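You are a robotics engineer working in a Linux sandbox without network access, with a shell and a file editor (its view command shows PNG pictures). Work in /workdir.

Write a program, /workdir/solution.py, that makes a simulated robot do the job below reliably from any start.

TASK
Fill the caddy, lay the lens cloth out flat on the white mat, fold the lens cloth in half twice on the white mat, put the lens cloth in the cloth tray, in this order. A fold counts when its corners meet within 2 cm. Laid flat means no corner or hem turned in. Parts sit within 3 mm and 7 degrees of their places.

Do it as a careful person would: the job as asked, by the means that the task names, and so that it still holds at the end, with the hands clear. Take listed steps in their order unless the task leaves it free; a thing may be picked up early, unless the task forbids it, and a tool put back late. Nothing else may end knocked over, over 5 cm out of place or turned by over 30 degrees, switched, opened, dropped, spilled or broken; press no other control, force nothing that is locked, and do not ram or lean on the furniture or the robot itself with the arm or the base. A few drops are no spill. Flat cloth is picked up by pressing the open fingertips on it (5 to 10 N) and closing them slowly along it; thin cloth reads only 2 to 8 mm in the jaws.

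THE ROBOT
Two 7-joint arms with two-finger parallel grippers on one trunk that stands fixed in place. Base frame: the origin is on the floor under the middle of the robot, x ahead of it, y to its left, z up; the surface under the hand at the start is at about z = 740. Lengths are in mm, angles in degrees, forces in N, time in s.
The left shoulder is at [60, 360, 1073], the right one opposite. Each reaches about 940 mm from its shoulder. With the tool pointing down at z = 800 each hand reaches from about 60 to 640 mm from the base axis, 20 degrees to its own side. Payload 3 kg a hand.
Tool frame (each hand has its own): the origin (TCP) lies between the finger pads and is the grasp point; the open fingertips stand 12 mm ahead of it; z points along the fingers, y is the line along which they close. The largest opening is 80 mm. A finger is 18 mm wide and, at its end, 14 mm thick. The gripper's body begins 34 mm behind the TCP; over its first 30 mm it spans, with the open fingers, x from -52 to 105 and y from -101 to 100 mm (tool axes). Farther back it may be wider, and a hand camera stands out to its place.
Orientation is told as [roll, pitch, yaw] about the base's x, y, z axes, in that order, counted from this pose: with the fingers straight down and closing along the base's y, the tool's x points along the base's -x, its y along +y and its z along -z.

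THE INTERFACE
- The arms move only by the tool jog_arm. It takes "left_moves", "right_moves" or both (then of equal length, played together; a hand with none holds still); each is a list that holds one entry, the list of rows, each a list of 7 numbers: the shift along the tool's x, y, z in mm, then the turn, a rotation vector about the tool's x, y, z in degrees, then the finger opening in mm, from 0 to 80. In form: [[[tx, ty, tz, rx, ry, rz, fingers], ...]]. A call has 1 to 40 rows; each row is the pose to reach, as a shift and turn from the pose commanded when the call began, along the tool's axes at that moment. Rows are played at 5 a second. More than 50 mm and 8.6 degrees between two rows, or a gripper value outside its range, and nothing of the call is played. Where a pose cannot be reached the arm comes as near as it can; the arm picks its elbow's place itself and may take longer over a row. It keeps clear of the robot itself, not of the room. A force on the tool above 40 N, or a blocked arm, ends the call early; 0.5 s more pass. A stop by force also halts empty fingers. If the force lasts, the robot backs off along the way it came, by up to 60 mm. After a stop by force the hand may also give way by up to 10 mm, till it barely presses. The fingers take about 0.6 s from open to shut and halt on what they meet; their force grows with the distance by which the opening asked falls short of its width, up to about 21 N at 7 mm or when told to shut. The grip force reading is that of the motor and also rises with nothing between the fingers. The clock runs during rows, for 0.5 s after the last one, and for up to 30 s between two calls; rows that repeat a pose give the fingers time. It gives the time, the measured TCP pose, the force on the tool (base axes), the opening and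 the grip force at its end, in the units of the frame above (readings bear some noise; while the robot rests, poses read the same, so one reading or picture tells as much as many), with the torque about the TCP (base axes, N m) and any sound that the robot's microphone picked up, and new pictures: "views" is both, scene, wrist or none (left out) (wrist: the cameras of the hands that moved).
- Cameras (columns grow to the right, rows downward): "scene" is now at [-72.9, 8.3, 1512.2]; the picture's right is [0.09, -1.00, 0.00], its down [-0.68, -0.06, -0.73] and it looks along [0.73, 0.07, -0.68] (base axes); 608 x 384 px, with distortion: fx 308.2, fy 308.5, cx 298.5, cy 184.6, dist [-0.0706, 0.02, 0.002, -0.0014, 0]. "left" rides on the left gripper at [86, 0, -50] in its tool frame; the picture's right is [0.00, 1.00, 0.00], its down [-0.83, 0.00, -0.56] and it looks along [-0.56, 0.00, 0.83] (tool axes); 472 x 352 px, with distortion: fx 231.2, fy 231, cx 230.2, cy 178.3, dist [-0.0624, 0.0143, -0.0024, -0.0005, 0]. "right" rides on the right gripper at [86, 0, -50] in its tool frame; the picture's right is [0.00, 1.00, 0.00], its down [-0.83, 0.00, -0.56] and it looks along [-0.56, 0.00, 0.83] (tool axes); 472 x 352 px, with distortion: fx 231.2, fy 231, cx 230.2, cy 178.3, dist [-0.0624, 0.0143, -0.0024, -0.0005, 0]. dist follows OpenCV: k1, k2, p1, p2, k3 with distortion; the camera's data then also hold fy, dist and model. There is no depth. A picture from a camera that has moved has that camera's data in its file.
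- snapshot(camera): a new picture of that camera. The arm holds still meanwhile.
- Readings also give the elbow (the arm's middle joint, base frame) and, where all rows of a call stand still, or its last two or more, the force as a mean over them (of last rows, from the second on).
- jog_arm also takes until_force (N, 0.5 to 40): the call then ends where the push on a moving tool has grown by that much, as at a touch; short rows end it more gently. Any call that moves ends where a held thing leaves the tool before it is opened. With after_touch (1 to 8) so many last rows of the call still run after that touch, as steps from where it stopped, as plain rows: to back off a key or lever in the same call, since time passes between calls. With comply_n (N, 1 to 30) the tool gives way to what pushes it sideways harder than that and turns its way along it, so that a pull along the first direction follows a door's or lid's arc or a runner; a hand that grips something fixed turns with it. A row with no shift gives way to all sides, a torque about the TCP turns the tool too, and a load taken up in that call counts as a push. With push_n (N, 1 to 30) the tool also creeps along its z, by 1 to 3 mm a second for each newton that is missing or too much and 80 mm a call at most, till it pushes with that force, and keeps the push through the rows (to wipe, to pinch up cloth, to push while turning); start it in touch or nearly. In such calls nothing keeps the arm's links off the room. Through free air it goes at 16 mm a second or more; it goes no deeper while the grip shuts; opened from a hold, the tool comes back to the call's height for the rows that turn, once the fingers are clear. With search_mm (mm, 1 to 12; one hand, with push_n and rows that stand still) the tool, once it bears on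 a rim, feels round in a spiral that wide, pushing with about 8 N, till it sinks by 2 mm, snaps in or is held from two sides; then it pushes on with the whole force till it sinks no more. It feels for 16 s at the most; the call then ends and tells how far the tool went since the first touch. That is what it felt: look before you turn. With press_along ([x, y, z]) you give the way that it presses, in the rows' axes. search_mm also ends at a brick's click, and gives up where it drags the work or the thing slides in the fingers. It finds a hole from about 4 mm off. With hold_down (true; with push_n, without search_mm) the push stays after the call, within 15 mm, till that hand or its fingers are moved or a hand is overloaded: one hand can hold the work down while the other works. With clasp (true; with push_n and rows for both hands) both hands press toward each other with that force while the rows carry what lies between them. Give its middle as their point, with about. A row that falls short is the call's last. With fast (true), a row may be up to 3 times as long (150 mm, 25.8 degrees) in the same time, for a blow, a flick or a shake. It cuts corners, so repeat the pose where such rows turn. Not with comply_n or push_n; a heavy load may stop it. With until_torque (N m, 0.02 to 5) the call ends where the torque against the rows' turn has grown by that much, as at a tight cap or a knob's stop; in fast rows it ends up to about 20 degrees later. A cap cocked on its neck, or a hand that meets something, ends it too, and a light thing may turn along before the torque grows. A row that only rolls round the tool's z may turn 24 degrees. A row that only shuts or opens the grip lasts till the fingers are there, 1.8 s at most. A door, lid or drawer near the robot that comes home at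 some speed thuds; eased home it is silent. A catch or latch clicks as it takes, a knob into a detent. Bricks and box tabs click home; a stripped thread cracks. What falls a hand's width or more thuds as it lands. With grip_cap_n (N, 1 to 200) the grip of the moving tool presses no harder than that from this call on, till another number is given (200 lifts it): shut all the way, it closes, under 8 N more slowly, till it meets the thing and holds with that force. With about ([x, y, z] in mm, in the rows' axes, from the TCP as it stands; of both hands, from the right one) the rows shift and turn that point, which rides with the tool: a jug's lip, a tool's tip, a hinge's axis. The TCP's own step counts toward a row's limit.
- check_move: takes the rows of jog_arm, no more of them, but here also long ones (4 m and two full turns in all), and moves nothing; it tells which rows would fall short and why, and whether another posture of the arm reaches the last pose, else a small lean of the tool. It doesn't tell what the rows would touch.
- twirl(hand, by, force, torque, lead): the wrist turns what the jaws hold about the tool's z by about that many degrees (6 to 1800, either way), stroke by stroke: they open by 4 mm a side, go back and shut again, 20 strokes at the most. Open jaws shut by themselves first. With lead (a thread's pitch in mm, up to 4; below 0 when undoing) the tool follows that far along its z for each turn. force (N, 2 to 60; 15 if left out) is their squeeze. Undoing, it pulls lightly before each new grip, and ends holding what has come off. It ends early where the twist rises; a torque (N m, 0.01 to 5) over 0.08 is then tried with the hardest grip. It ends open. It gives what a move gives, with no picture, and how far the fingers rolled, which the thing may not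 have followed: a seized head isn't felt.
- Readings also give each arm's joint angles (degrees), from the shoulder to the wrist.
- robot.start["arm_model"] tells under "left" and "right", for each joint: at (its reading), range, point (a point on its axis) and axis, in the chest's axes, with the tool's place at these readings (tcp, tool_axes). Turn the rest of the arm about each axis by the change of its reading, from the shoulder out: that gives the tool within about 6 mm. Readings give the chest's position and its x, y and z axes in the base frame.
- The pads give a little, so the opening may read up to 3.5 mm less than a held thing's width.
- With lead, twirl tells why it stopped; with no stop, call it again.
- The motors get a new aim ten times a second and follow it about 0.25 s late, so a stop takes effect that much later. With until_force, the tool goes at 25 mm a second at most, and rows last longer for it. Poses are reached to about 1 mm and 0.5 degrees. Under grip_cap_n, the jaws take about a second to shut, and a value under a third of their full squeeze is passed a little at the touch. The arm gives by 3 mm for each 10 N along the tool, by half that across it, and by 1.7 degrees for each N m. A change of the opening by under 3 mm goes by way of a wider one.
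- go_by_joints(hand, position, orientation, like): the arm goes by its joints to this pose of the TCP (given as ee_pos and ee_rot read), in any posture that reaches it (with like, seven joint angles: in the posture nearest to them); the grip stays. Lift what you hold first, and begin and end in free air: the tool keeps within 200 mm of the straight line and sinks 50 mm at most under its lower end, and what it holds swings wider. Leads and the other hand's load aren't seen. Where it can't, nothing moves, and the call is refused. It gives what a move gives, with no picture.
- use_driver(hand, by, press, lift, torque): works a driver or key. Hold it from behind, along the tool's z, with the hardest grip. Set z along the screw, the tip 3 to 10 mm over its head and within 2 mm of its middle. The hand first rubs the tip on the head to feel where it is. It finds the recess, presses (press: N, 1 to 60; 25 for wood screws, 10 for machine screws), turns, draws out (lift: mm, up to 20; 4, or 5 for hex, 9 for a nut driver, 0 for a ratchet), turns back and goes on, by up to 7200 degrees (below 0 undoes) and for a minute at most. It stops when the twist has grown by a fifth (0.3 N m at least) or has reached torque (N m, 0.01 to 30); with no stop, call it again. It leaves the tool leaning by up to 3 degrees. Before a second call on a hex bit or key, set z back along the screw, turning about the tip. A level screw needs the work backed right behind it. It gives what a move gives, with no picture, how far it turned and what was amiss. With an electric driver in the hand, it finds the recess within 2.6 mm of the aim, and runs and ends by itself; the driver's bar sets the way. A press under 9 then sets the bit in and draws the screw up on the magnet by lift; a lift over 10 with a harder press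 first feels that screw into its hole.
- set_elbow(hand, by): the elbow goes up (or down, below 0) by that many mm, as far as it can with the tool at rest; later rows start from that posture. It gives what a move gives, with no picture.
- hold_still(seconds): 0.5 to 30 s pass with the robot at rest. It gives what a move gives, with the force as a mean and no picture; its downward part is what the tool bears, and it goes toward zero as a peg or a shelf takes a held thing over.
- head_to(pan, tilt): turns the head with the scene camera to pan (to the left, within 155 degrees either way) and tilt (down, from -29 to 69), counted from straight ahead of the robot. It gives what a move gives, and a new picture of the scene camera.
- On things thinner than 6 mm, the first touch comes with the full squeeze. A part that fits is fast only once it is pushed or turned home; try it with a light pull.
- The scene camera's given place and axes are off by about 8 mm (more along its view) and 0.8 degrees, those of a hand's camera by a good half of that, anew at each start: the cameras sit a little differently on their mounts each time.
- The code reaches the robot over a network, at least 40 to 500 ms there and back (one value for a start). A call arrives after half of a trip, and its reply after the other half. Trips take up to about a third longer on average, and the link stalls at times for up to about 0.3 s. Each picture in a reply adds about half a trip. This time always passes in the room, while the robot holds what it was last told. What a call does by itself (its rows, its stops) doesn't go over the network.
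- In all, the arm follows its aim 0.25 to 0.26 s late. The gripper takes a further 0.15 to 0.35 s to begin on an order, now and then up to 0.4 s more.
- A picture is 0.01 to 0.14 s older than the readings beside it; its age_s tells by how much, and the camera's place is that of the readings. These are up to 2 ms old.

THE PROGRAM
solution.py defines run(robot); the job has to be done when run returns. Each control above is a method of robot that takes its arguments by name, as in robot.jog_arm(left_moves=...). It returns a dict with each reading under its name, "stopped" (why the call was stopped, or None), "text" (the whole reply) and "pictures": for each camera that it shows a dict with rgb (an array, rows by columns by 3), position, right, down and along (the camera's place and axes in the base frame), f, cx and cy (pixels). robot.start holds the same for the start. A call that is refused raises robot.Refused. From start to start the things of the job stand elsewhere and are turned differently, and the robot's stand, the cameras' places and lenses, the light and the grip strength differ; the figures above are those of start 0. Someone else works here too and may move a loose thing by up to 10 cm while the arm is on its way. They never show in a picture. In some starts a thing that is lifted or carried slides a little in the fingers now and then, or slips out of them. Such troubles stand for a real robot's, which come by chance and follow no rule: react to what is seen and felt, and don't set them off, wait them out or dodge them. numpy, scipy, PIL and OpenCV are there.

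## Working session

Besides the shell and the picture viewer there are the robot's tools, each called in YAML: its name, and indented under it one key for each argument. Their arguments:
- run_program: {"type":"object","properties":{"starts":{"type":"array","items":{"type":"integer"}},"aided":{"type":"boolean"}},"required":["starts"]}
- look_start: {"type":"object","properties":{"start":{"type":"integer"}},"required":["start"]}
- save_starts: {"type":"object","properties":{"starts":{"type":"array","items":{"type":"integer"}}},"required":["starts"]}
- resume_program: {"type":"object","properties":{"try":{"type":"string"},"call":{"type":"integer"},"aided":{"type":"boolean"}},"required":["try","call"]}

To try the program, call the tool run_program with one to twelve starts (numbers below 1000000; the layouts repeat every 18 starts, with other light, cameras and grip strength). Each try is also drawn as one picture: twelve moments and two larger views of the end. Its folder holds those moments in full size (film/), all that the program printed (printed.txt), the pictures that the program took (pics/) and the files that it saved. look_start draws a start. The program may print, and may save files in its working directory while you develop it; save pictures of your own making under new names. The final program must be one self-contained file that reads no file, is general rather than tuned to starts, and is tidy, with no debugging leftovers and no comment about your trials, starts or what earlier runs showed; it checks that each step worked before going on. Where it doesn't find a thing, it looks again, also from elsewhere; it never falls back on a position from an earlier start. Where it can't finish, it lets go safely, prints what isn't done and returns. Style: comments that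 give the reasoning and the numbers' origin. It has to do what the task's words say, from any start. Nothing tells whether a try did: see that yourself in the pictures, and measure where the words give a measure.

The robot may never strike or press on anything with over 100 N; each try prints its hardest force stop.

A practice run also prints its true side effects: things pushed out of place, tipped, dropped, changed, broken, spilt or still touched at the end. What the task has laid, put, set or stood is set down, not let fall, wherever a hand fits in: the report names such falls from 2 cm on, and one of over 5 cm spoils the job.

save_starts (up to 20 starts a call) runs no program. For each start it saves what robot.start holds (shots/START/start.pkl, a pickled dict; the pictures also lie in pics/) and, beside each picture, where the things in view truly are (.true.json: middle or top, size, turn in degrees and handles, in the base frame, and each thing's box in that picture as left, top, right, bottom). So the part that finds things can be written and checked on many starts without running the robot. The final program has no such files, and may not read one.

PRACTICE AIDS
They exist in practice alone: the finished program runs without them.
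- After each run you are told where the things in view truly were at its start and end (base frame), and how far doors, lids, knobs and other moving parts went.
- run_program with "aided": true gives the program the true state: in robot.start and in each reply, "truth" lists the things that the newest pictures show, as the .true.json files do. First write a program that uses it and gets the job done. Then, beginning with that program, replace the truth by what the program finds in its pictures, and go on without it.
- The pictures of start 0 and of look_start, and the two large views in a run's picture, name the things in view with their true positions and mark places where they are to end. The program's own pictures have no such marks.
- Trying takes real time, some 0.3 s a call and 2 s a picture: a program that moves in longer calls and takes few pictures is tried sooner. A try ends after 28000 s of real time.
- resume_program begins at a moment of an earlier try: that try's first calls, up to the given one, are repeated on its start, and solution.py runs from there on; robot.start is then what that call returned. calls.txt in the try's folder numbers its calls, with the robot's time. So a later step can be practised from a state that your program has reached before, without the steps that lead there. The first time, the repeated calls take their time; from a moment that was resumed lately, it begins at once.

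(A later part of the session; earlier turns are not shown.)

View /workdir/tmp/a.png

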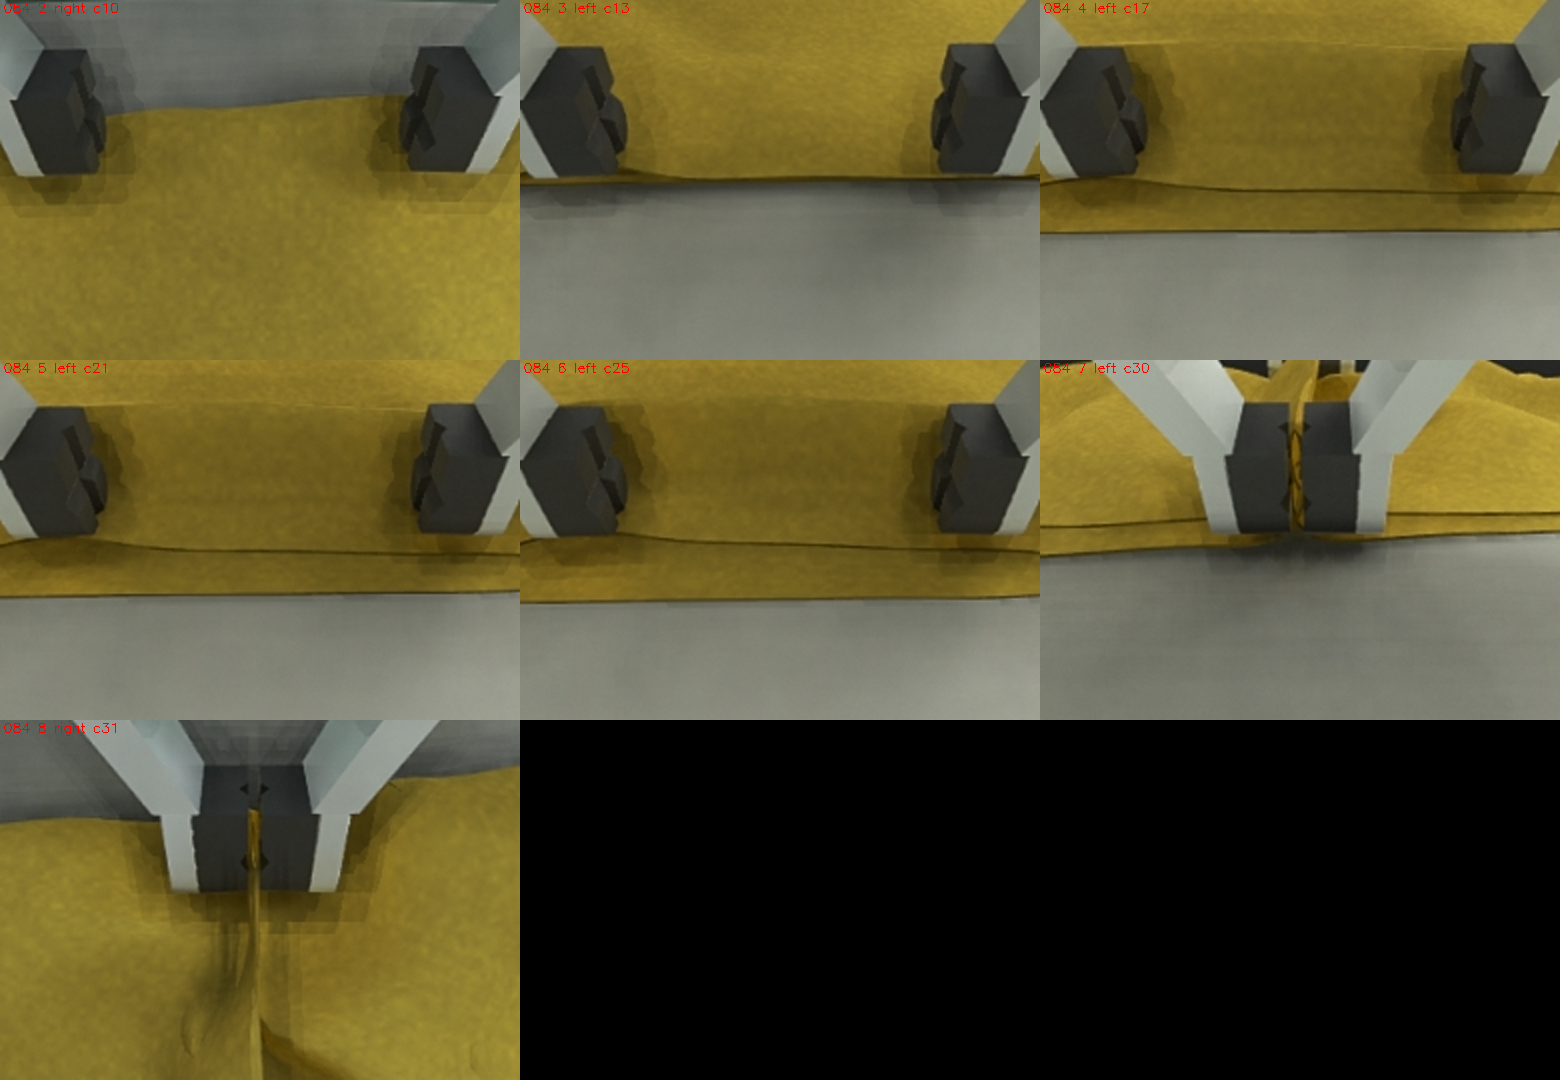

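```bash
cd /workdir; wc -l src/*.py; cat src/00_head.py src/10_arms.py
```

```text
    43 src/00_head.py
   225 src/10_arms.py
   164 src/20_view.py
   145 src/30_mat.py
   312 src/40_parts.py
    66 src/50_bench.py
   478 src/60_caddy.py
   114 src/70_sheet.py
   405 src/80_cloth.py
   267 src/85_fold.py
    12 src/99_main.py
  2231 total
"""Fill the lens-cleaning caddy, lay the lens cloth flat on the mat, fold it twice and put it in its tray.

Lengths are in mm, angles in degrees, forces in N, places in the base frame.
"""
import contextlib
import itertools

import cv2
import numpy as np
from scipy import ndimage
from scipy.optimize import least_squares, minimize
from scipy.spatial.distance import cdist
from scipy.spatial.transform import Rotation


class Trouble(Exception):
    """A step that cannot be finished."""


def unit(v):
    v = np.asarray(v, float)
    return v / max(np.linalg.norm(v), 1e-9)


def heading(degrees):
    return np.array([np.cos(np.radians(degrees)), np.sin(np.radians(degrees))])


def azimuth(v):
    return float(np.degrees(np.arctan2(v[1], v[0])))


def wrap(degrees, period=360.0):
    return (degrees + period / 2) % period - period / 2


def left_of(v):
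    return np.array([-v[1], v[0]])


def dist(a, b):
    return float(np.linalg.norm(np.asarray(a, float) - np.asarray(b, float)))


# ---------------------------------------------------------------------------------------------- arms
#
# A pose is [x, y, z, yaw, lean_x, lean_y]: the tool points down, is turned by yaw about the vertical, and its
# fingers then swing toward the lean vector by that vector's length. The hand camera looks toward the azimuth
# "yaw" and the fingers close across it. Yaw is never wrapped, so straight lines between poses wind the wrist
# in a known way.

HANDS = ("left", "right")
SIDE = {"left": 1.0, "right": -1.0}
OTHER = {"left": "right", "right": "left"}
SHOULDER = {h: np.array([60.0, 360.0 * SIDE[h], 1073.0]) for h in HANDS}
DOWN = np.diag([-1.0, 1.0, -1.0])
TIP = 12.0              # the fingertips stand this far ahead of the TCP
# Sections of a finger from its tip back: tool z, half its width, and how far its inner and outer faces lie outside
# the pad's plane. The tip's figures are the task's, the flare behind the pad was read from the hand cameras.
FINGER = ((12.0, 9.0, 0.0, 14.0), (-9.0, 9.0, 0.0, 16.0), (-34.0, 11.0, 6.0, 30.0))
PALM = ((-52.0, 105.0), (-101.0, 101.0), (-200.0, -34.0))      # the task's figures, taken on up to the wrist
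# Within that box the hand is a flat body and, as the pictures show, a narrow bracket with the camera.
BODY, BRACKET = ((-52.0, 52.0), *PALM[1:]), (PALM[0], (-28.0, 28.0), PALM[2])
# From the arm model: shoulder to wrist centre at full stretch, and the wrist centre's offsets from the TCP.
STRETCH, WRIST_BACK, WRIST_ASIDE = 719.0, 207.0, 88.0
# The last joint turns from -209 to 119, so yaw may differ this much from the arm's own azimuth (left arm;
# the right one is its mirror image). 20 degrees are kept in hand, since the elbow's place shifts the limit.
YAW_RANGE = (-189.0, 99.0)


def pose(xy, z, yaw=0.0, lean=(0.0, 0.0)):
    return np.array([xy[0], xy[1], z, yaw, lean[0], lean[1]], float)


def shifted(p, x=0.0, y=0.0, z=0.0):
    return p + [x, y, z, 0, 0, 0]


def at_height(p, z):
    return shifted(p, z=z - p[2])


def swing(lean):
    return Rotation.from_rotvec([lean[1], -lean[0], 0.0], degrees=True).as_matrix()


def axes(p):
    """The tool's x, y and z as columns."""
    c, s = heading(p[3])
    return swing(p[4:]) @ np.array([[c, -s, 0], [s, c, 0], [0, 0, 1]]) @ DOWN


def pose_of(position, rotation, near_yaw):
    z = rotation[:, 2]
    lean = unit(z[:2]) * np.degrees(np.arccos(np.clip(-z[2], -1, 1)))
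    yaw = azimuth((swing(lean).T @ rotation @ DOWN)[:, 0])
    return np.array([*position, near_yaw + wrap(yaw - near_yaw), *lean])


def tipped(p, pivot, toward, degrees):
    """The pose turned about a pivot, so that what stood upright leans that way."""
    turn = swing(-degrees * np.asarray(toward))
    return pose_of(pivot + turn @ (p[:3] - pivot), turn @ axes(p), p[3])


def spun(p, pivot, degrees):
    """The pose turned about the vertical through a pivot."""
    return pose(pivot + turned(p[:2] - pivot, degrees), p[2], p[3] + degrees, turned(p[4:], degrees))


def on_edge(xy, z, yaw, lean):
    """The pose that has the fingertips' low edge at this point, or their middle if they are level."""
    p = pose(xy, z, yaw, lean)
    tool = axes(p)
    return shifted(p, *-(tool @ [-FINGER[0][1] * np.sign(round(tool[2, 0], 2)), 0, TIP]))


def outward(hand, xy):
    return unit(np.asarray(xy[:2]) - SHOULDER[hand][:2])


def spare_reach(hand, p):
    """How much farther the arm could stretch at this pose; below 0 it falls short."""
    z = axes(p)[:, 2]
    to_shoulder = SHOULDER[hand] - (p[:3] - WRIST_BACK * z)
    along = to_shoulder @ z
    return STRETCH - np.hypot(along, np.linalg.norm(to_shoulder - along * z) - WRIST_ASIDE)


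def yaw_room(hand, p):
    """Degrees left before the wrist's stop."""
    turn = SIDE[hand] * (p[3] - azimuth(outward(hand, p)))
    return min(turn - YAW_RANGE[0], YAW_RANGE[1] - turn)


def within_reach(hand, p, spare=15.0, most=70.0):
    """The pose, leaned outward just as far as the reach needs."""
    q = p.copy()
    while spare_reach(hand, q) < spare and np.linalg.norm(q[4:]) < most:
        q[4:] += outward(hand, q)
    return q


def hand_gap(p, opening, points, palm=PALM):
    """The least room between the hand and these points; below 0 they would touch."""
    q = (points - p[:3]) @ axes(p)
    heights, half, inner, outer = np.array(FINGER[::-1]).T
    x, y, z = abs(q[:, 0]), abs(q[:, 1]) - opening / 2, q[:, 2]
    fingers = [x - np.interp(z, heights, half), np.interp(z, heights, inner) - y, y - np.interp(z, heights, outer),
               z - TIP]
    low, high = np.array(palm).T
    return float(min(np.max(fingers, 0).min(), np.maximum(low - q, q - high).max(1).min()))


def palm_corners(p):
    return p[:3] + np.array(list(itertools.product(*PALM))) @ axes(p).T


def palm_height(p):
    return palm_corners(p)[:, 2].min()


class Arms:
    """Moves the hands through poses and keeps the newest readings."""

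    def __init__(self, robot):
        self.robot = robot
        self.reply = robot.start
        self.aim = {h: np.zeros(6) for h in HANDS}
        self.opening = {h: float(np.clip(robot.start[h + "_gripper_width"], 0, 80)) for h in HANDS}
        self.sync(HANDS)

    def measured(self, hand):
        rotation = Rotation.from_euler("xyz", self.reply[hand + "_ee_rot"], degrees=True).as_matrix() @ DOWN
        return pose_of(self.reply[hand + "_ee_pos"], rotation, self.aim[hand][3])

    def width(self, hand):
        return self.reply[hand + "_gripper_width"]

    def force(self, hand):
        return np.array(self.reply[hand + "_force"], float)

    def move(self, ways, step=45.0, turn=8.0, rest=0, **options):
        """ways: for each hand a list of poses, or of (pose, opening); both lists are played in step.

        step and turn are the most that a row may shift and turn, rest the number of rows that stand still at
        the end. Tells whether the way was played to its end.
        """
        rows = {h: [(self.aim[h], self.opening[h])] for h in ways}
        for leg in zip(*ways.values()):
            goals = {h: w if isinstance(w, tuple) else (w, rows[h][-1][1]) for h, w in zip(ways, leg)}
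            gaps = {h: goals[h][0] - rows[h][-1][0] for h in ways}
            count = max(max(np.linalg.norm(d[:3]) / step, (abs(d[3]) + np.linalg.norm(d[4:])) / turn, 1)
                        for d in gaps.values())
            count = int(np.ceil(count - 1e-6))
            for h in ways:
                start = rows[h][-1][0]
                rows[h] += [(start + gaps[h] * (i + 1) / count, goals[h][1]) for i in range(count)]
        return self.play({h: r[1:] + r[-1:] * rest for h, r in rows.items()}, **options)

    def play(self, rows, **options):
        """Plays (pose, opening) rows, in as many calls as it takes."""
        while any(rows.values()):
            moves = {h: self._relative(h, r[:40]) for h, r in rows.items()}
            count = min(len(m) for m in moves.values())
            self.reply = self.robot.jog_arm(**{h + "_moves": [m[:count]] for h, m in moves.items()}, **options)
            for h in rows:
                goal, self.opening[h] = rows[h][count - 1]
                self.aim[h] = goal.copy()
                # After a stop, a push or a pose out of reach the robot aims at where the tool has got to.
                astray = dist(self.measured(h)[:3], goal[:3]) > 12
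                if self.reply["stopped"] or "push_n" in options or astray:
                    self.aim[h] = self.measured(h)
            if self.reply["stopped"]:
                return False
            rows = {h: r[count:] for h, r in rows.items()}
        return True

    def _relative(self, hand, rows):
        """Rows in the tool's axes, as far as a rotation vector tells them without doubt (under a half turn)."""
        start, base, out = self.aim[hand], axes(self.aim[hand]), []
        for p, opening in rows:
            turn = Rotation.from_matrix(base.T @ axes(p)).as_rotvec(degrees=True)
            if np.linalg.norm(turn) > 165:
                break
            out.append([float(v) for v in (*(base.T @ (p[:3] - start[:3])), *turn, np.clip(opening, 0, 80))])
        return out

    def go(self, hand, *way, **options):
        return self.move({hand: list(way)}, **options)

    def trim(self, hand, goal):
        """Takes out what is left between the resting tool and the goal."""
        for _ in range(2):
            now = self.measured(hand)
            if dist(now[:3], goal[:3]) < 0.4 and dist(now[3:], goal[3:]) < 0.4:
                break
            self.aim[hand] = now
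            self.go(hand, goal, rest=2)
        self.aim[hand] = goal.copy()

    def sync(self, hands):
        """Takes the aim from the readings. After a push they agree only once the tool is in free air again."""
        for hand in hands:
            self.aim[hand] = self.measured(hand)

    def grip(self, openings, rows=3, **options):
        """Sets the fingers of one hand or of both, with the tool standing still."""
        return self.play({h: [(self.aim[h], w)] * rows for h, w in openings.items()}, **options)

    def set_posture(self, hand, slack):
        """Swings the elbow to 20 degrees outside its top place, if it has wandered off by more than slack.

        Left to itself it drifts with each turn of the hand, till a joint is at its stop or, with the hands side by
        side, the forearms touch. Both arms read alike when they stand as mirror images.
        """
        bearing = -SIDE[hand] * azimuth(outward(hand, self.aim[hand]))
        like = [bearing - 20, 35.0, 22.0, 100.0, -20.0, 50.0, bearing + 20 + SIDE[hand] * self.aim[hand][3]]
        if np.abs(np.subtract(self.reply[hand + "_joint angles"], like))[[0, 2]].max() > slack:
            with contextlib.suppress(self.robot.Refused):
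                self.reply = self.robot.go_by_joints(hand=hand, position=list(self.reply[hand + "_ee_pos"]),
                                                     orientation=list(self.reply[hand + "_ee_rot"]),
                                                     like=[float(a) for a in like])
                self.sync([hand])

    def wait(self, seconds):
        self.reply = self.robot.hold_still(seconds=seconds)
```

```bash
cd /workdir; cat src/80_cloth.py
```

```text
# --------------------------------------------------------------------------------- handling the cloth

class Mishap(Exception):
    """A try that has come to nothing. The cloth is put down and taken as it then lies."""


class Slip(Mishap):
    """A hand that should hold the cloth is empty."""


class Handling:
    """The moves that all work on the cloth is made of."""

    EMPTY = 1.15        # shut jaws read up to 1.0, with cloth between them 1.5 or more
    HOVER = 900.0       # at this height the hand passes over the filled caddy

    def __init__(self, bench):
        self.bench, self.arms, self.mat = bench, bench.arms, bench.mat
        self.holding = set()
        # The flat cloth's place: 15 inside the mat's near edge for the reach, and 12 inside the side that is away
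        # from the caddy.
        room = (self.mat.side - CLOTH_SIDE) / 2
        caddy_side = np.sign(bench.obstacles[:, 1].mean() - self.mat.middle[1])
        self.place = self.mat.middle + [15 - room, caddy_side * (12 - room)]
        self.near_hand = "left" if self.mat.middle[1] > 0 else "right"      # the one on the mat's side

    # ---- poses

    def fits(self, hand, p):
        """Whether the arm reaches the pose with room between the hand and the table, and the caddy."""
        return (spare_reach(hand, p) >= 6 and palm_height(p) >= MAT_TOP + 6 and yaw_room(hand, p) >= -10
                and all(hand_gap(p, 60, self.bench.obstacles, part) >= 8 for part in (BODY, BRACKET)))

    def touching(self, hand, xy, yaws, z=CLOTH_TOP):
        """The most upright pose with both fingertips on the cloth at xy; None if there is none. It leans only about
        the line along which the fingers close, so that they press alike."""
        for lean, yaw in itertools.product(range(0, 39, 2), yaws):
            p = on_edge(xy, z, yaw, lean * heading(yaw) * np.sign(heading(yaw) @ outward(hand, xy)))
            if self.fits(hand, p):
                return p
        return None

    def far_yaws(self, hand, xy):
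        """Camera outside, for work near by; else with the camera turned up, which lets the hand lean farthest."""
        return [-90 * SIDE[hand]] + [azimuth(outward(hand, xy)) - a * SIDE[hand] for a in (180, 160, 195, 140)]

    def facing(self, middle, gap, z, tilt=0.0):
        """Poses gap apart across the table, with each camera on the outside, where there is room for it."""
        return {h: within_reach(h, pose(middle + np.array([0, SIDE[h] * gap / 2]), z, -90 * SIDE[h],
                                        (0, -tilt * SIDE[h]))) for h in HANDS}

    def raised(self, hand, z=HOVER):
        return at_height(self.arms.aim[hand], max(self.arms.aim[hand][2], z))

    # ---- moves

    def carry(self, ways, **options):
        """Plays a move that has to run to its end, with the cloth still in the hands that hold it."""
        self.check(self.arms.move(ways, **options))
        goals = {h: way[-1][0] if isinstance(way[-1], tuple) else way[-1] for h, way in ways.items()}
        if any(dist(self.arms.aim[h][:3], goal[:3]) > 80 for h, goal in goals.items()):
            raise Mishap("an arm fell short")

    def together(self, *stations, **options):
        self.carry({h: [s[h] for s in stations] for h in stations[0]}, **options)

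    def check(self, done=True):
        empty = {h for h in self.holding if self.arms.width(h) < self.EMPTY}
        self.holding -= empty
        if empty:
            raise Slip("the cloth is not in the fingers")
        if not done:
            raise Mishap(self.arms.reply["stopped"])

    def make_way(self, hand, xy):
        """Where the other hand waits while this one works at xy; nothing if it holds the cloth."""
        other = OTHER[hand]
        if other in self.holding:
            return {}
        return {other: pose((460, np.clip(xy[1] * SIDE[other] + 400, 150, 800) * SIDE[other]), 1030, -20 * SIDE[other])}

    def travel(self, goals, openings, slack=45.0):
        """Takes the hands up and over to these poses. Hands that have worked side by side part before they turn."""
        apart = 110 * (dist(*(self.arms.aim[h][:3] for h in HANDS)) < 300)
        self.together({h: self.raised(h) for h in goals}, {h: shifted(self.raised(h), y=apart * SIDE[h]) for h in goals},
                      {h: (p, openings.get(h, 80)) for h, p in goals.items()}, rest=2)
        for hand in goals:
            self.arms.set_posture(hand, slack if hand in openings else 50)

    def come_down(self, poses, opening, short=7.0):
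        """Brings the hands to just above these poses. Two hands take up their stance apart and then close in."""
        if any(p is None for p in poses.values()):
            raise Mishap("the cloth is out of reach")
        apart = 110 * (len(poses) - 1)
        stance = {h: shifted(at_height(p, self.HOVER + 30), y=apart * SIDE[h]) for h, p in poses.items()}
        self.travel({**self.make_way(*next(iter(poses.items()))), **stance}, dict.fromkeys(poses, opening),
                    15 if apart else 45)
        self.together({h: at_height(p, self.HOVER) for h, p in poses.items()},
                      {h: shifted(p, z=short + 33) for h, p in poses.items()}, rest=1)
        # What earlier pushes have left between aim and readings is taken out before the last stretch.
        self.arms.sync(poses)
        self.together({h: shifted(p, z=short) for h, p in poses.items()}, step=20, rest=1)
        self.arms.sync(poses)
        if any(dist(self.arms.aim[h][:3], p[:3] + [0, 0, short]) > 8 for h, p in poses.items()):
            raise Mishap("the hands did not get to their places")

    def lift(self, hands, height, way=(0.0, 0.0), step=20.0):
        self.together({h: shifted(self.arms.aim[h], *way, height) for h in hands}, step=step, rest=1)
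        self.arms.sync(hands)

    def pinch(self, takes, opening=60.0, force=7.5):
        """Presses the open fingertips on the cloth and closes them slowly along it; with an opening under 44 it
        would not rise between them."""
        arms = self.arms
        self.come_down(takes, opening)
        openings = [opening] * 6 + [*np.arange(opening - 4, 0, -4), 0, 0, 0]
        # Thin cloth gliding into the jaws can read as a thing that has left them, which ends the call.
        for _ in range(3):
            done = arms.play({h: [(arms.aim[h], w) for w in openings] for h in takes}, push_n=force)
            if done or "left the tool" not in arms.reply["stopped"]:
                break
            openings = [w for w in openings if w <= max(max(arms.width(h) for h in takes), 0) + 2]
        self.holding |= set(takes)
        self.check(done)

    def release(self, hands):
        self.holding -= set(hands)
        self.arms.grip({h: 48 for h in hands}, rows=2)
        self.lift(hands, 110, step=30)

    def put_down(self):
        """After a mishap: lays what a hand still holds on the mat, and raises the open hands."""
        arms = self.arms
        holders = [h for h in HANDS if arms.width(h) >= self.EMPTY and h in self.holding]
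        holder = holders[0] if holders and max(arms.aim[h][2] for h in holders) > MAT_TOP + 60 else None
        self.holding = set()
        free = [h for h in HANDS if h != holder]
        arms.grip({h: max(arms.opening[h], 48) for h in free}, rows=2)
        arms.move({h: [self.raised(h), shifted(self.raised(h), y=120 * SIDE[h])] for h in free}, step=30, rest=1)
        arms.sync(HANDS)
        if holder:
            self.bench.park(*free)
            arms.set_posture(holder, 70)
            way = [within_reach(holder, pose(self.place + [x, 0], z, -90 * SIDE[holder]))
                   for x, z in ((20, max(arms.aim[holder][2], 1000)), (20, 900), (-50, MAT_TOP + 45))]
            arms.go(holder, *way, step=30)
            arms.grip({holder: 70}, rows=2)
            arms.go(holder, self.raised(holder), step=30)

    # ---- looking

    def view_from_above(self, hand, xy, yaw=0.0):
        """The camera stands 340 over the table, and the whole flat cloth shows clear of the fingers."""
        over = within_reach(hand, pose(xy - 90 * heading(yaw), 1030, yaw))
        self.travel({**self.make_way(hand, xy), hand: over}, {hand: 80})
        return self.bench.look(hand)

    def find(self, near):
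        """The cloth's outline from straight above. If it is not near that place, the head and the hands look round."""
        def places():
            yield near
            self.bench.park(*HANDS)
            from_head = Shape(self.bench.look("scene"))
            if from_head.found:
                yield from_head.middle
            yield from (self.mat.middle + [-60, aside] for aside in (0, -300, 300, -550))

        for xy in places():
            for _ in range(3):
                shape = Shape(self.view_from_above("right" if xy[1] < 0 else "left", xy))
                if not shape.found or shape.whole and dist(shape.middle, xy) < 90:
                    break
                xy = shape.middle - [25 * (not shape.whole), 0]
            if shape.found:
                return shape
        raise Trouble("the lens cloth was not found")


class Spreading(Handling):
    """Lays the cloth out flat.

    The lowest point of a hanging cloth is a corner, and the lowest point under that one is the opposite corner. Held
    by both, the cloth is laid down as a triangle, whose tip is a neighbour of either. Hung from two neighbours it
    opens out.

    When it is laid down, the hem that trails comes to lie flat and the one that is held does not. So it is laid
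    toward the robot, taken neatly by the far hem, laid away, and taken neatly by the near hem. Laid toward the robot
    once more, that hem is tucked under, and it rolls out when the cloth is drawn along the mat to its place.
    """

    FAR, NEAR = 1, -1
    FLAP = 56.0                         # a hem is pinched this far in, so that 26 of it hang below the fingertips
    DROP = CLOTH_SIDE - FLAP - 18       # and the rest of the cloth this far below the TCP

    def __init__(self, bench):
        super().__init__(bench)
        self.trailed = None     # the hem that has just been laid flat
        self.layings = 0        # since the cloth was last taken up as a heap

    def spread(self, shape):
        """One step toward a flat cloth, chosen by how it lies. Gives where it lies then."""
        trailed, self.trailed = self.trailed, None
        self.layings += 1
        if self.layings <= 5:
            if trailed == self.FAR and (takes := self.hem_grips(shape, self.FAR)):
                return self.lay_away(self.take_hem(takes, self.FAR))
            # Where much of the cloth is hidden, what looks like a hem may be a fold.
            if (trailed == self.NEAR or shape.share > 0.8) and (takes := self.hem_grips(shape, self.NEAR)):
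                near = self.lay_toward(self.take_hem(takes, self.NEAR), self.DROP)
                return self.draw_home(near) if trailed == self.NEAR or shape.blunt() < 22 else near
        self.layings = 0
        return self.lay_toward(self.hold_neighbours(self.hold_diagonal(self.gather(shape))) - 4, CLOTH_SIDE - 25)

    def gather(self, shape):
        """Takes hold of the cloth where it is broad, away from the table's edge and from the tray's wall, which
        the fingers would take along. Gives the hand."""
        scores = (np.minimum(shape.depth[shape.mask], 30) + np.minimum(shape.points[:, 0], 700) / 50
                  + np.minimum(abs(self.bench.tray.beyond(shape.points)), 60))
        for xy in shape.points[np.argsort(-scores)[::25][:60]]:
            hand = "right" if xy[1] < 60 else "left"
            take = self.touching(hand, xy, self.far_yaws(hand, xy), CLOTH_TOP + 4)
            if take is not None:
                self.pinch({hand: take}, opening=64, force=5)
                self.lift([hand], 80, step=15)
                return hand
        raise Trouble("the lens cloth is out of reach")

    def take_lowest(self, holder):
        """The other hand takes the lowest point from the side; both end level with each other."""
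        arms, hand = self.arms, OTHER[holder]
        # Between the shoulders, but over the mat, should the cloth slip.
        spot = np.array([self.mat.middle[0] - 90, np.clip(0, self.mat.middle[1] - 120, self.mat.middle[1] + 20)])
        top = self.facing(spot, 0, 1230, 15)[holder]

        def aside(point, back):
            # With the fingers nearly level, the palm stays clear of the cloth above the tip.
            return pose(point[:2] + [0, back * SIDE[hand]], point[2], -90 * SIDE[hand], (0, -80 * SIDE[hand]))

        def find_tip(*views):
            found = hanging_tip([*views, self.bench.look("scene")], top)
            if found is None or not self.fits(hand, aside(found[1], 60)):
                raise Mishap("the hanging cloth's tip was not seen")
            return found[1]

        arms.set_posture(hand, 35)
        self.carry({holder: [within_reach(holder, at_height(arms.aim[holder], 1170)), top],
                    hand: [(self.raised(hand, 1030), 80), aside(lifted(spot, 1010), 210)]}, rest=4)
        for h in HANDS:
            arms.set_posture(h, 70)
        # The head sees how far the tip is from the hand, the hand's camera the rest: from afar, then close up.
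        afar = self.bench.look(hand)
        grip = find_tip(afar)
        # Outlines tell least about how far away the tip is, so a hand that misses it tries deeper and shallower.
        for deeper in (4, 22, -12, 40):
            self.carry({hand: [(aside(grip + [0, 0, 10], 110), 80)]}, step=30, rest=3)
            grip = find_tip(afar, self.bench.look(hand))
            self.carry({hand: [aside(grip, 60), aside(grip, -deeper)]}, step=25, rest=1)
            arms.grip({hand: 0}, rows=2)
            if arms.width(hand) >= self.EMPTY:
                break
        self.holding.add(hand)
        self.check()
        # On an arc, so that the hands keep their distance.
        gap = np.clip(dist(top[:3], grip) - 25, 170, 320)
        ends = self.facing(spot, gap, 1120, 20)
        vias = {h: (arms.aim[h] + ends[h]) / 2 for h in HANDS}
        between = vias[hand][:3] - vias[holder][:3]
        wider = unit(between) * (gap - np.linalg.norm(between)) / 2
        self.together({hand: shifted(vias[hand], *wider), holder: shifted(vias[holder], *-wider)}, ends, step=35)

    def drop_end(self, hand):
        self.holding.discard(hand)
        self.arms.grip({hand: 80}, rows=2)
        self.carry({hand: [shifted(self.arms.aim[hand], y=110 * SIDE[hand], z=20)]})

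    def stretch(self, most):
        """Draws the hands apart till the cloth between them is taut, and gives their distance then."""
        left, right = (self.arms.aim[h] for h in HANDS)
        step = unit(left[:3] - right[:3]) * (most - dist(left[:3], right[:3])) / 2
        taut = not self.arms.move({"left": [shifted(left, *step)], "right": [shifted(right, *-step)]},
                                  step=2.5, until_force=2.5)
        self.check()
        return dist(*(self.arms.aim[h][:3] for h in HANDS)) if taut else np.inf

    def hold_diagonal(self, holder):
        """Gives the distance between the grips: near opposite corners they are 355 to 380 apart, else under 325."""
        at_corner = False
        for _ in range(5):
            try:
                self.take_lowest(holder)
                if at_corner and 335 < (gap := self.stretch(410)) < np.inf:
                    return gap
                holder, at_corner = OTHER[holder], True
            except Slip:
                # As long as one hand has the cloth, the other can try again.
                if not self.holding:
                    raise
                at_corner |= holder not in self.holding
                holder, = self.holding
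            self.drop_end(OTHER[holder])
        raise Mishap("no two opposite corners were found")

    def hold_neighbours(self, gap):
        """From the diagonal hold: lays the triangle, and one hand changes over to the upper layer's tip."""
        hand, holder = self.near_hand, OTHER[self.near_hand]
        middle = np.array([self.mat.middle[0] - 140, np.clip(0, self.place[1] - 80, self.place[1] + 80)])
        self.lay(gap - 6, 208, middle, 8)
        self.release([hand])
        shape = Shape(self.view_from_above(hand, middle + [90, 20 * SIDE[hand]], -80 * SIDE[hand]))
        if shape.share < 0.3:
            raise Mishap("the cloth does not lie as a triangle")
        tip = shape.rim[shape.rim[:, 0] > shape.rim[:, 0].max() - 5].mean(0)
        to_free, to_held = (unit(middle + [0, SIDE[h] * gap / 2] - tip) for h in (hand, holder))
        take = self.touching(hand, tip + 52 * to_free + 30 * to_held, [azimuth(to_held)])
        self.pinch({hand: take})
        self.lift([hand], 30, 20 * to_held)
        self.together(self.facing(middle + [60, 40 * SIDE[holder]], 200, 900, 15),
                      self.facing(middle + [40, 0], 200, 1090, 15), step=30, rest=1)
        self.arms.sync(HANDS)
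        gap = self.stretch(300)
        if gap == np.inf:
            raise Mishap("the hands do not hold one hem")
        return gap

    def hem_grips(self, shape, which):
        """Pinches along the far or the near hem, 18 from the sides, where both fingertips are wholly on the cloth.
        None if that hem is not seen to lie across the table at its full length, or is out of reach."""
        hem = shape.hem(which)
        if hem is None:
            return None
        left, right, out = hem
        across = unit(left - right)
        spots = {h: corner - self.FLAP * out - 18 * SIDE[h] * across for h, corner in zip(HANDS, (left, right))}
        # A side that runs inward from its corner is followed by up to 20.
        for h, spot in spots.items():
            tips = [spot + step * out for step in (-36, 36)]
            inset = next((d for d in range(0, 21, 4) if all(shape.margin(tip - d * SIDE[h] * across) >= 11 for tip in tips)), None)
            if inset is None:
                return None
            spots[h] = spot - inset * SIDE[h] * across
        takes = {h: self.touching(h, spot, [azimuth(across) - 90 - 90 * SIDE[h]]) for h, spot in spots.items()}
        return takes if all(p is not None for p in takes.values()) else None

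    def take_hem(self, takes, which):
        """Lifts the cloth by a hem and draws that taut. Gives the distance between the grips."""
        self.pinch(takes)
        gap = dist(*(p[:2] + TIP * axes(p)[:2, 2] for p in takes.values()))
        self.lift(HANDS, 80, (-40 * which, 0))
        self.together(self.facing(self.place - [60, 0], gap - 6, 1020), step=35, rest=1)
        return min(self.stretch(gap + 30) - 4, gap + 30)

    def lay(self, gap, depth, end, tilt=0.0):
        """Lays the cloth, which hangs depth low, while drawing it toward the robot till the hands are at end. Its
        lower edge has to meet the mat at a flat angle and trail a good way, or it would be turned under."""
        stations = ((depth + 45, depth + 40), (depth + 45, depth + 8), (depth - 15, depth - 25), (25, 50), (0, 24))
        self.together(*[self.facing(end + [x, 0], gap, MAT_TOP + z, tilt) for x, z in stations], step=30, rest=1)

    def lay_toward(self, gap, depth):
        """The hands end 20 short of the mat, which leaves the edge of a tucked hem on it, where it can't snag."""
        end = np.array([self.mat.middle[0] - self.mat.side / 2 - 20, self.place[1]])
        self.lay(gap, depth, end)
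        self.release(HANDS)
        self.trailed = self.FAR
        return end + [100, 0]

    def lay_away(self, gap):
        """The near hem touches down just on the mat; the hands go on as far as they can."""
        start = np.array([self.mat.middle[0] - self.mat.side / 2 + 5, self.place[1]])

        def station(x, z):
            return self.facing(start + [x, 0], gap, MAT_TOP + z)

        end = next((x for x in range(220, 150, -5) if all(self.fits(*pair) for pair in station(x, 45).items())), 150)
        self.together(station(0, self.DROP + 45), rest=3)
        self.together(station(0, self.DROP + 8), station(50, self.DROP - 22), station(end - 10, 105), station(end, 45),
                      step=30, rest=1)
        self.release(HANDS)
        self.trailed = self.NEAR
        return start + [110, 0]

    def draw_home(self, near):
        """Draws the cloth to its place by the middle of its far hem."""
        shape = self.find(near)
        if (hem := shape.hem(self.FAR)) is None:
            return shape.middle
        left, right, out = hem
        aside = ((left + right) / 2 - shape.middle) @ left_of(out)
        start = shape.middle + aside * left_of(out) + (shape.span(out, aside)[1] - 22) * out
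        self.trailed = None
        self.slide(start, azimuth(out), self.place + [CLOTH_SIDE / 2 - 16, 0])
        return self.place

    def slide(self, start, turn, end):
        """Presses the open fingertips on the cloth and draws it along, setting it square on the way."""
        hand = self.near_hand
        last = self.touching(hand, end, [self.mat.turn, self.mat.turn - 180 * SIDE[hand]])
        if last is None:
            raise Mishap("the cloth's place is out of reach")
        first = spun(shifted(last, *(start - end)), start, turn - self.mat.turn)
        self.come_down({hand: first}, 78, short=5)
        shares = [0] * 5 + list(np.linspace(0, 1, int(dist(start, end) / 9) + 3)[1:]) + [1]
        self.check(self.arms.play({hand: [(self.arms.aim[hand] + share * (last - first), 78) for share in shares]},
                                  push_n=6, press_along=(-axes(first)[2]).tolist()))
        self.lift([hand], 60, step=25)
```

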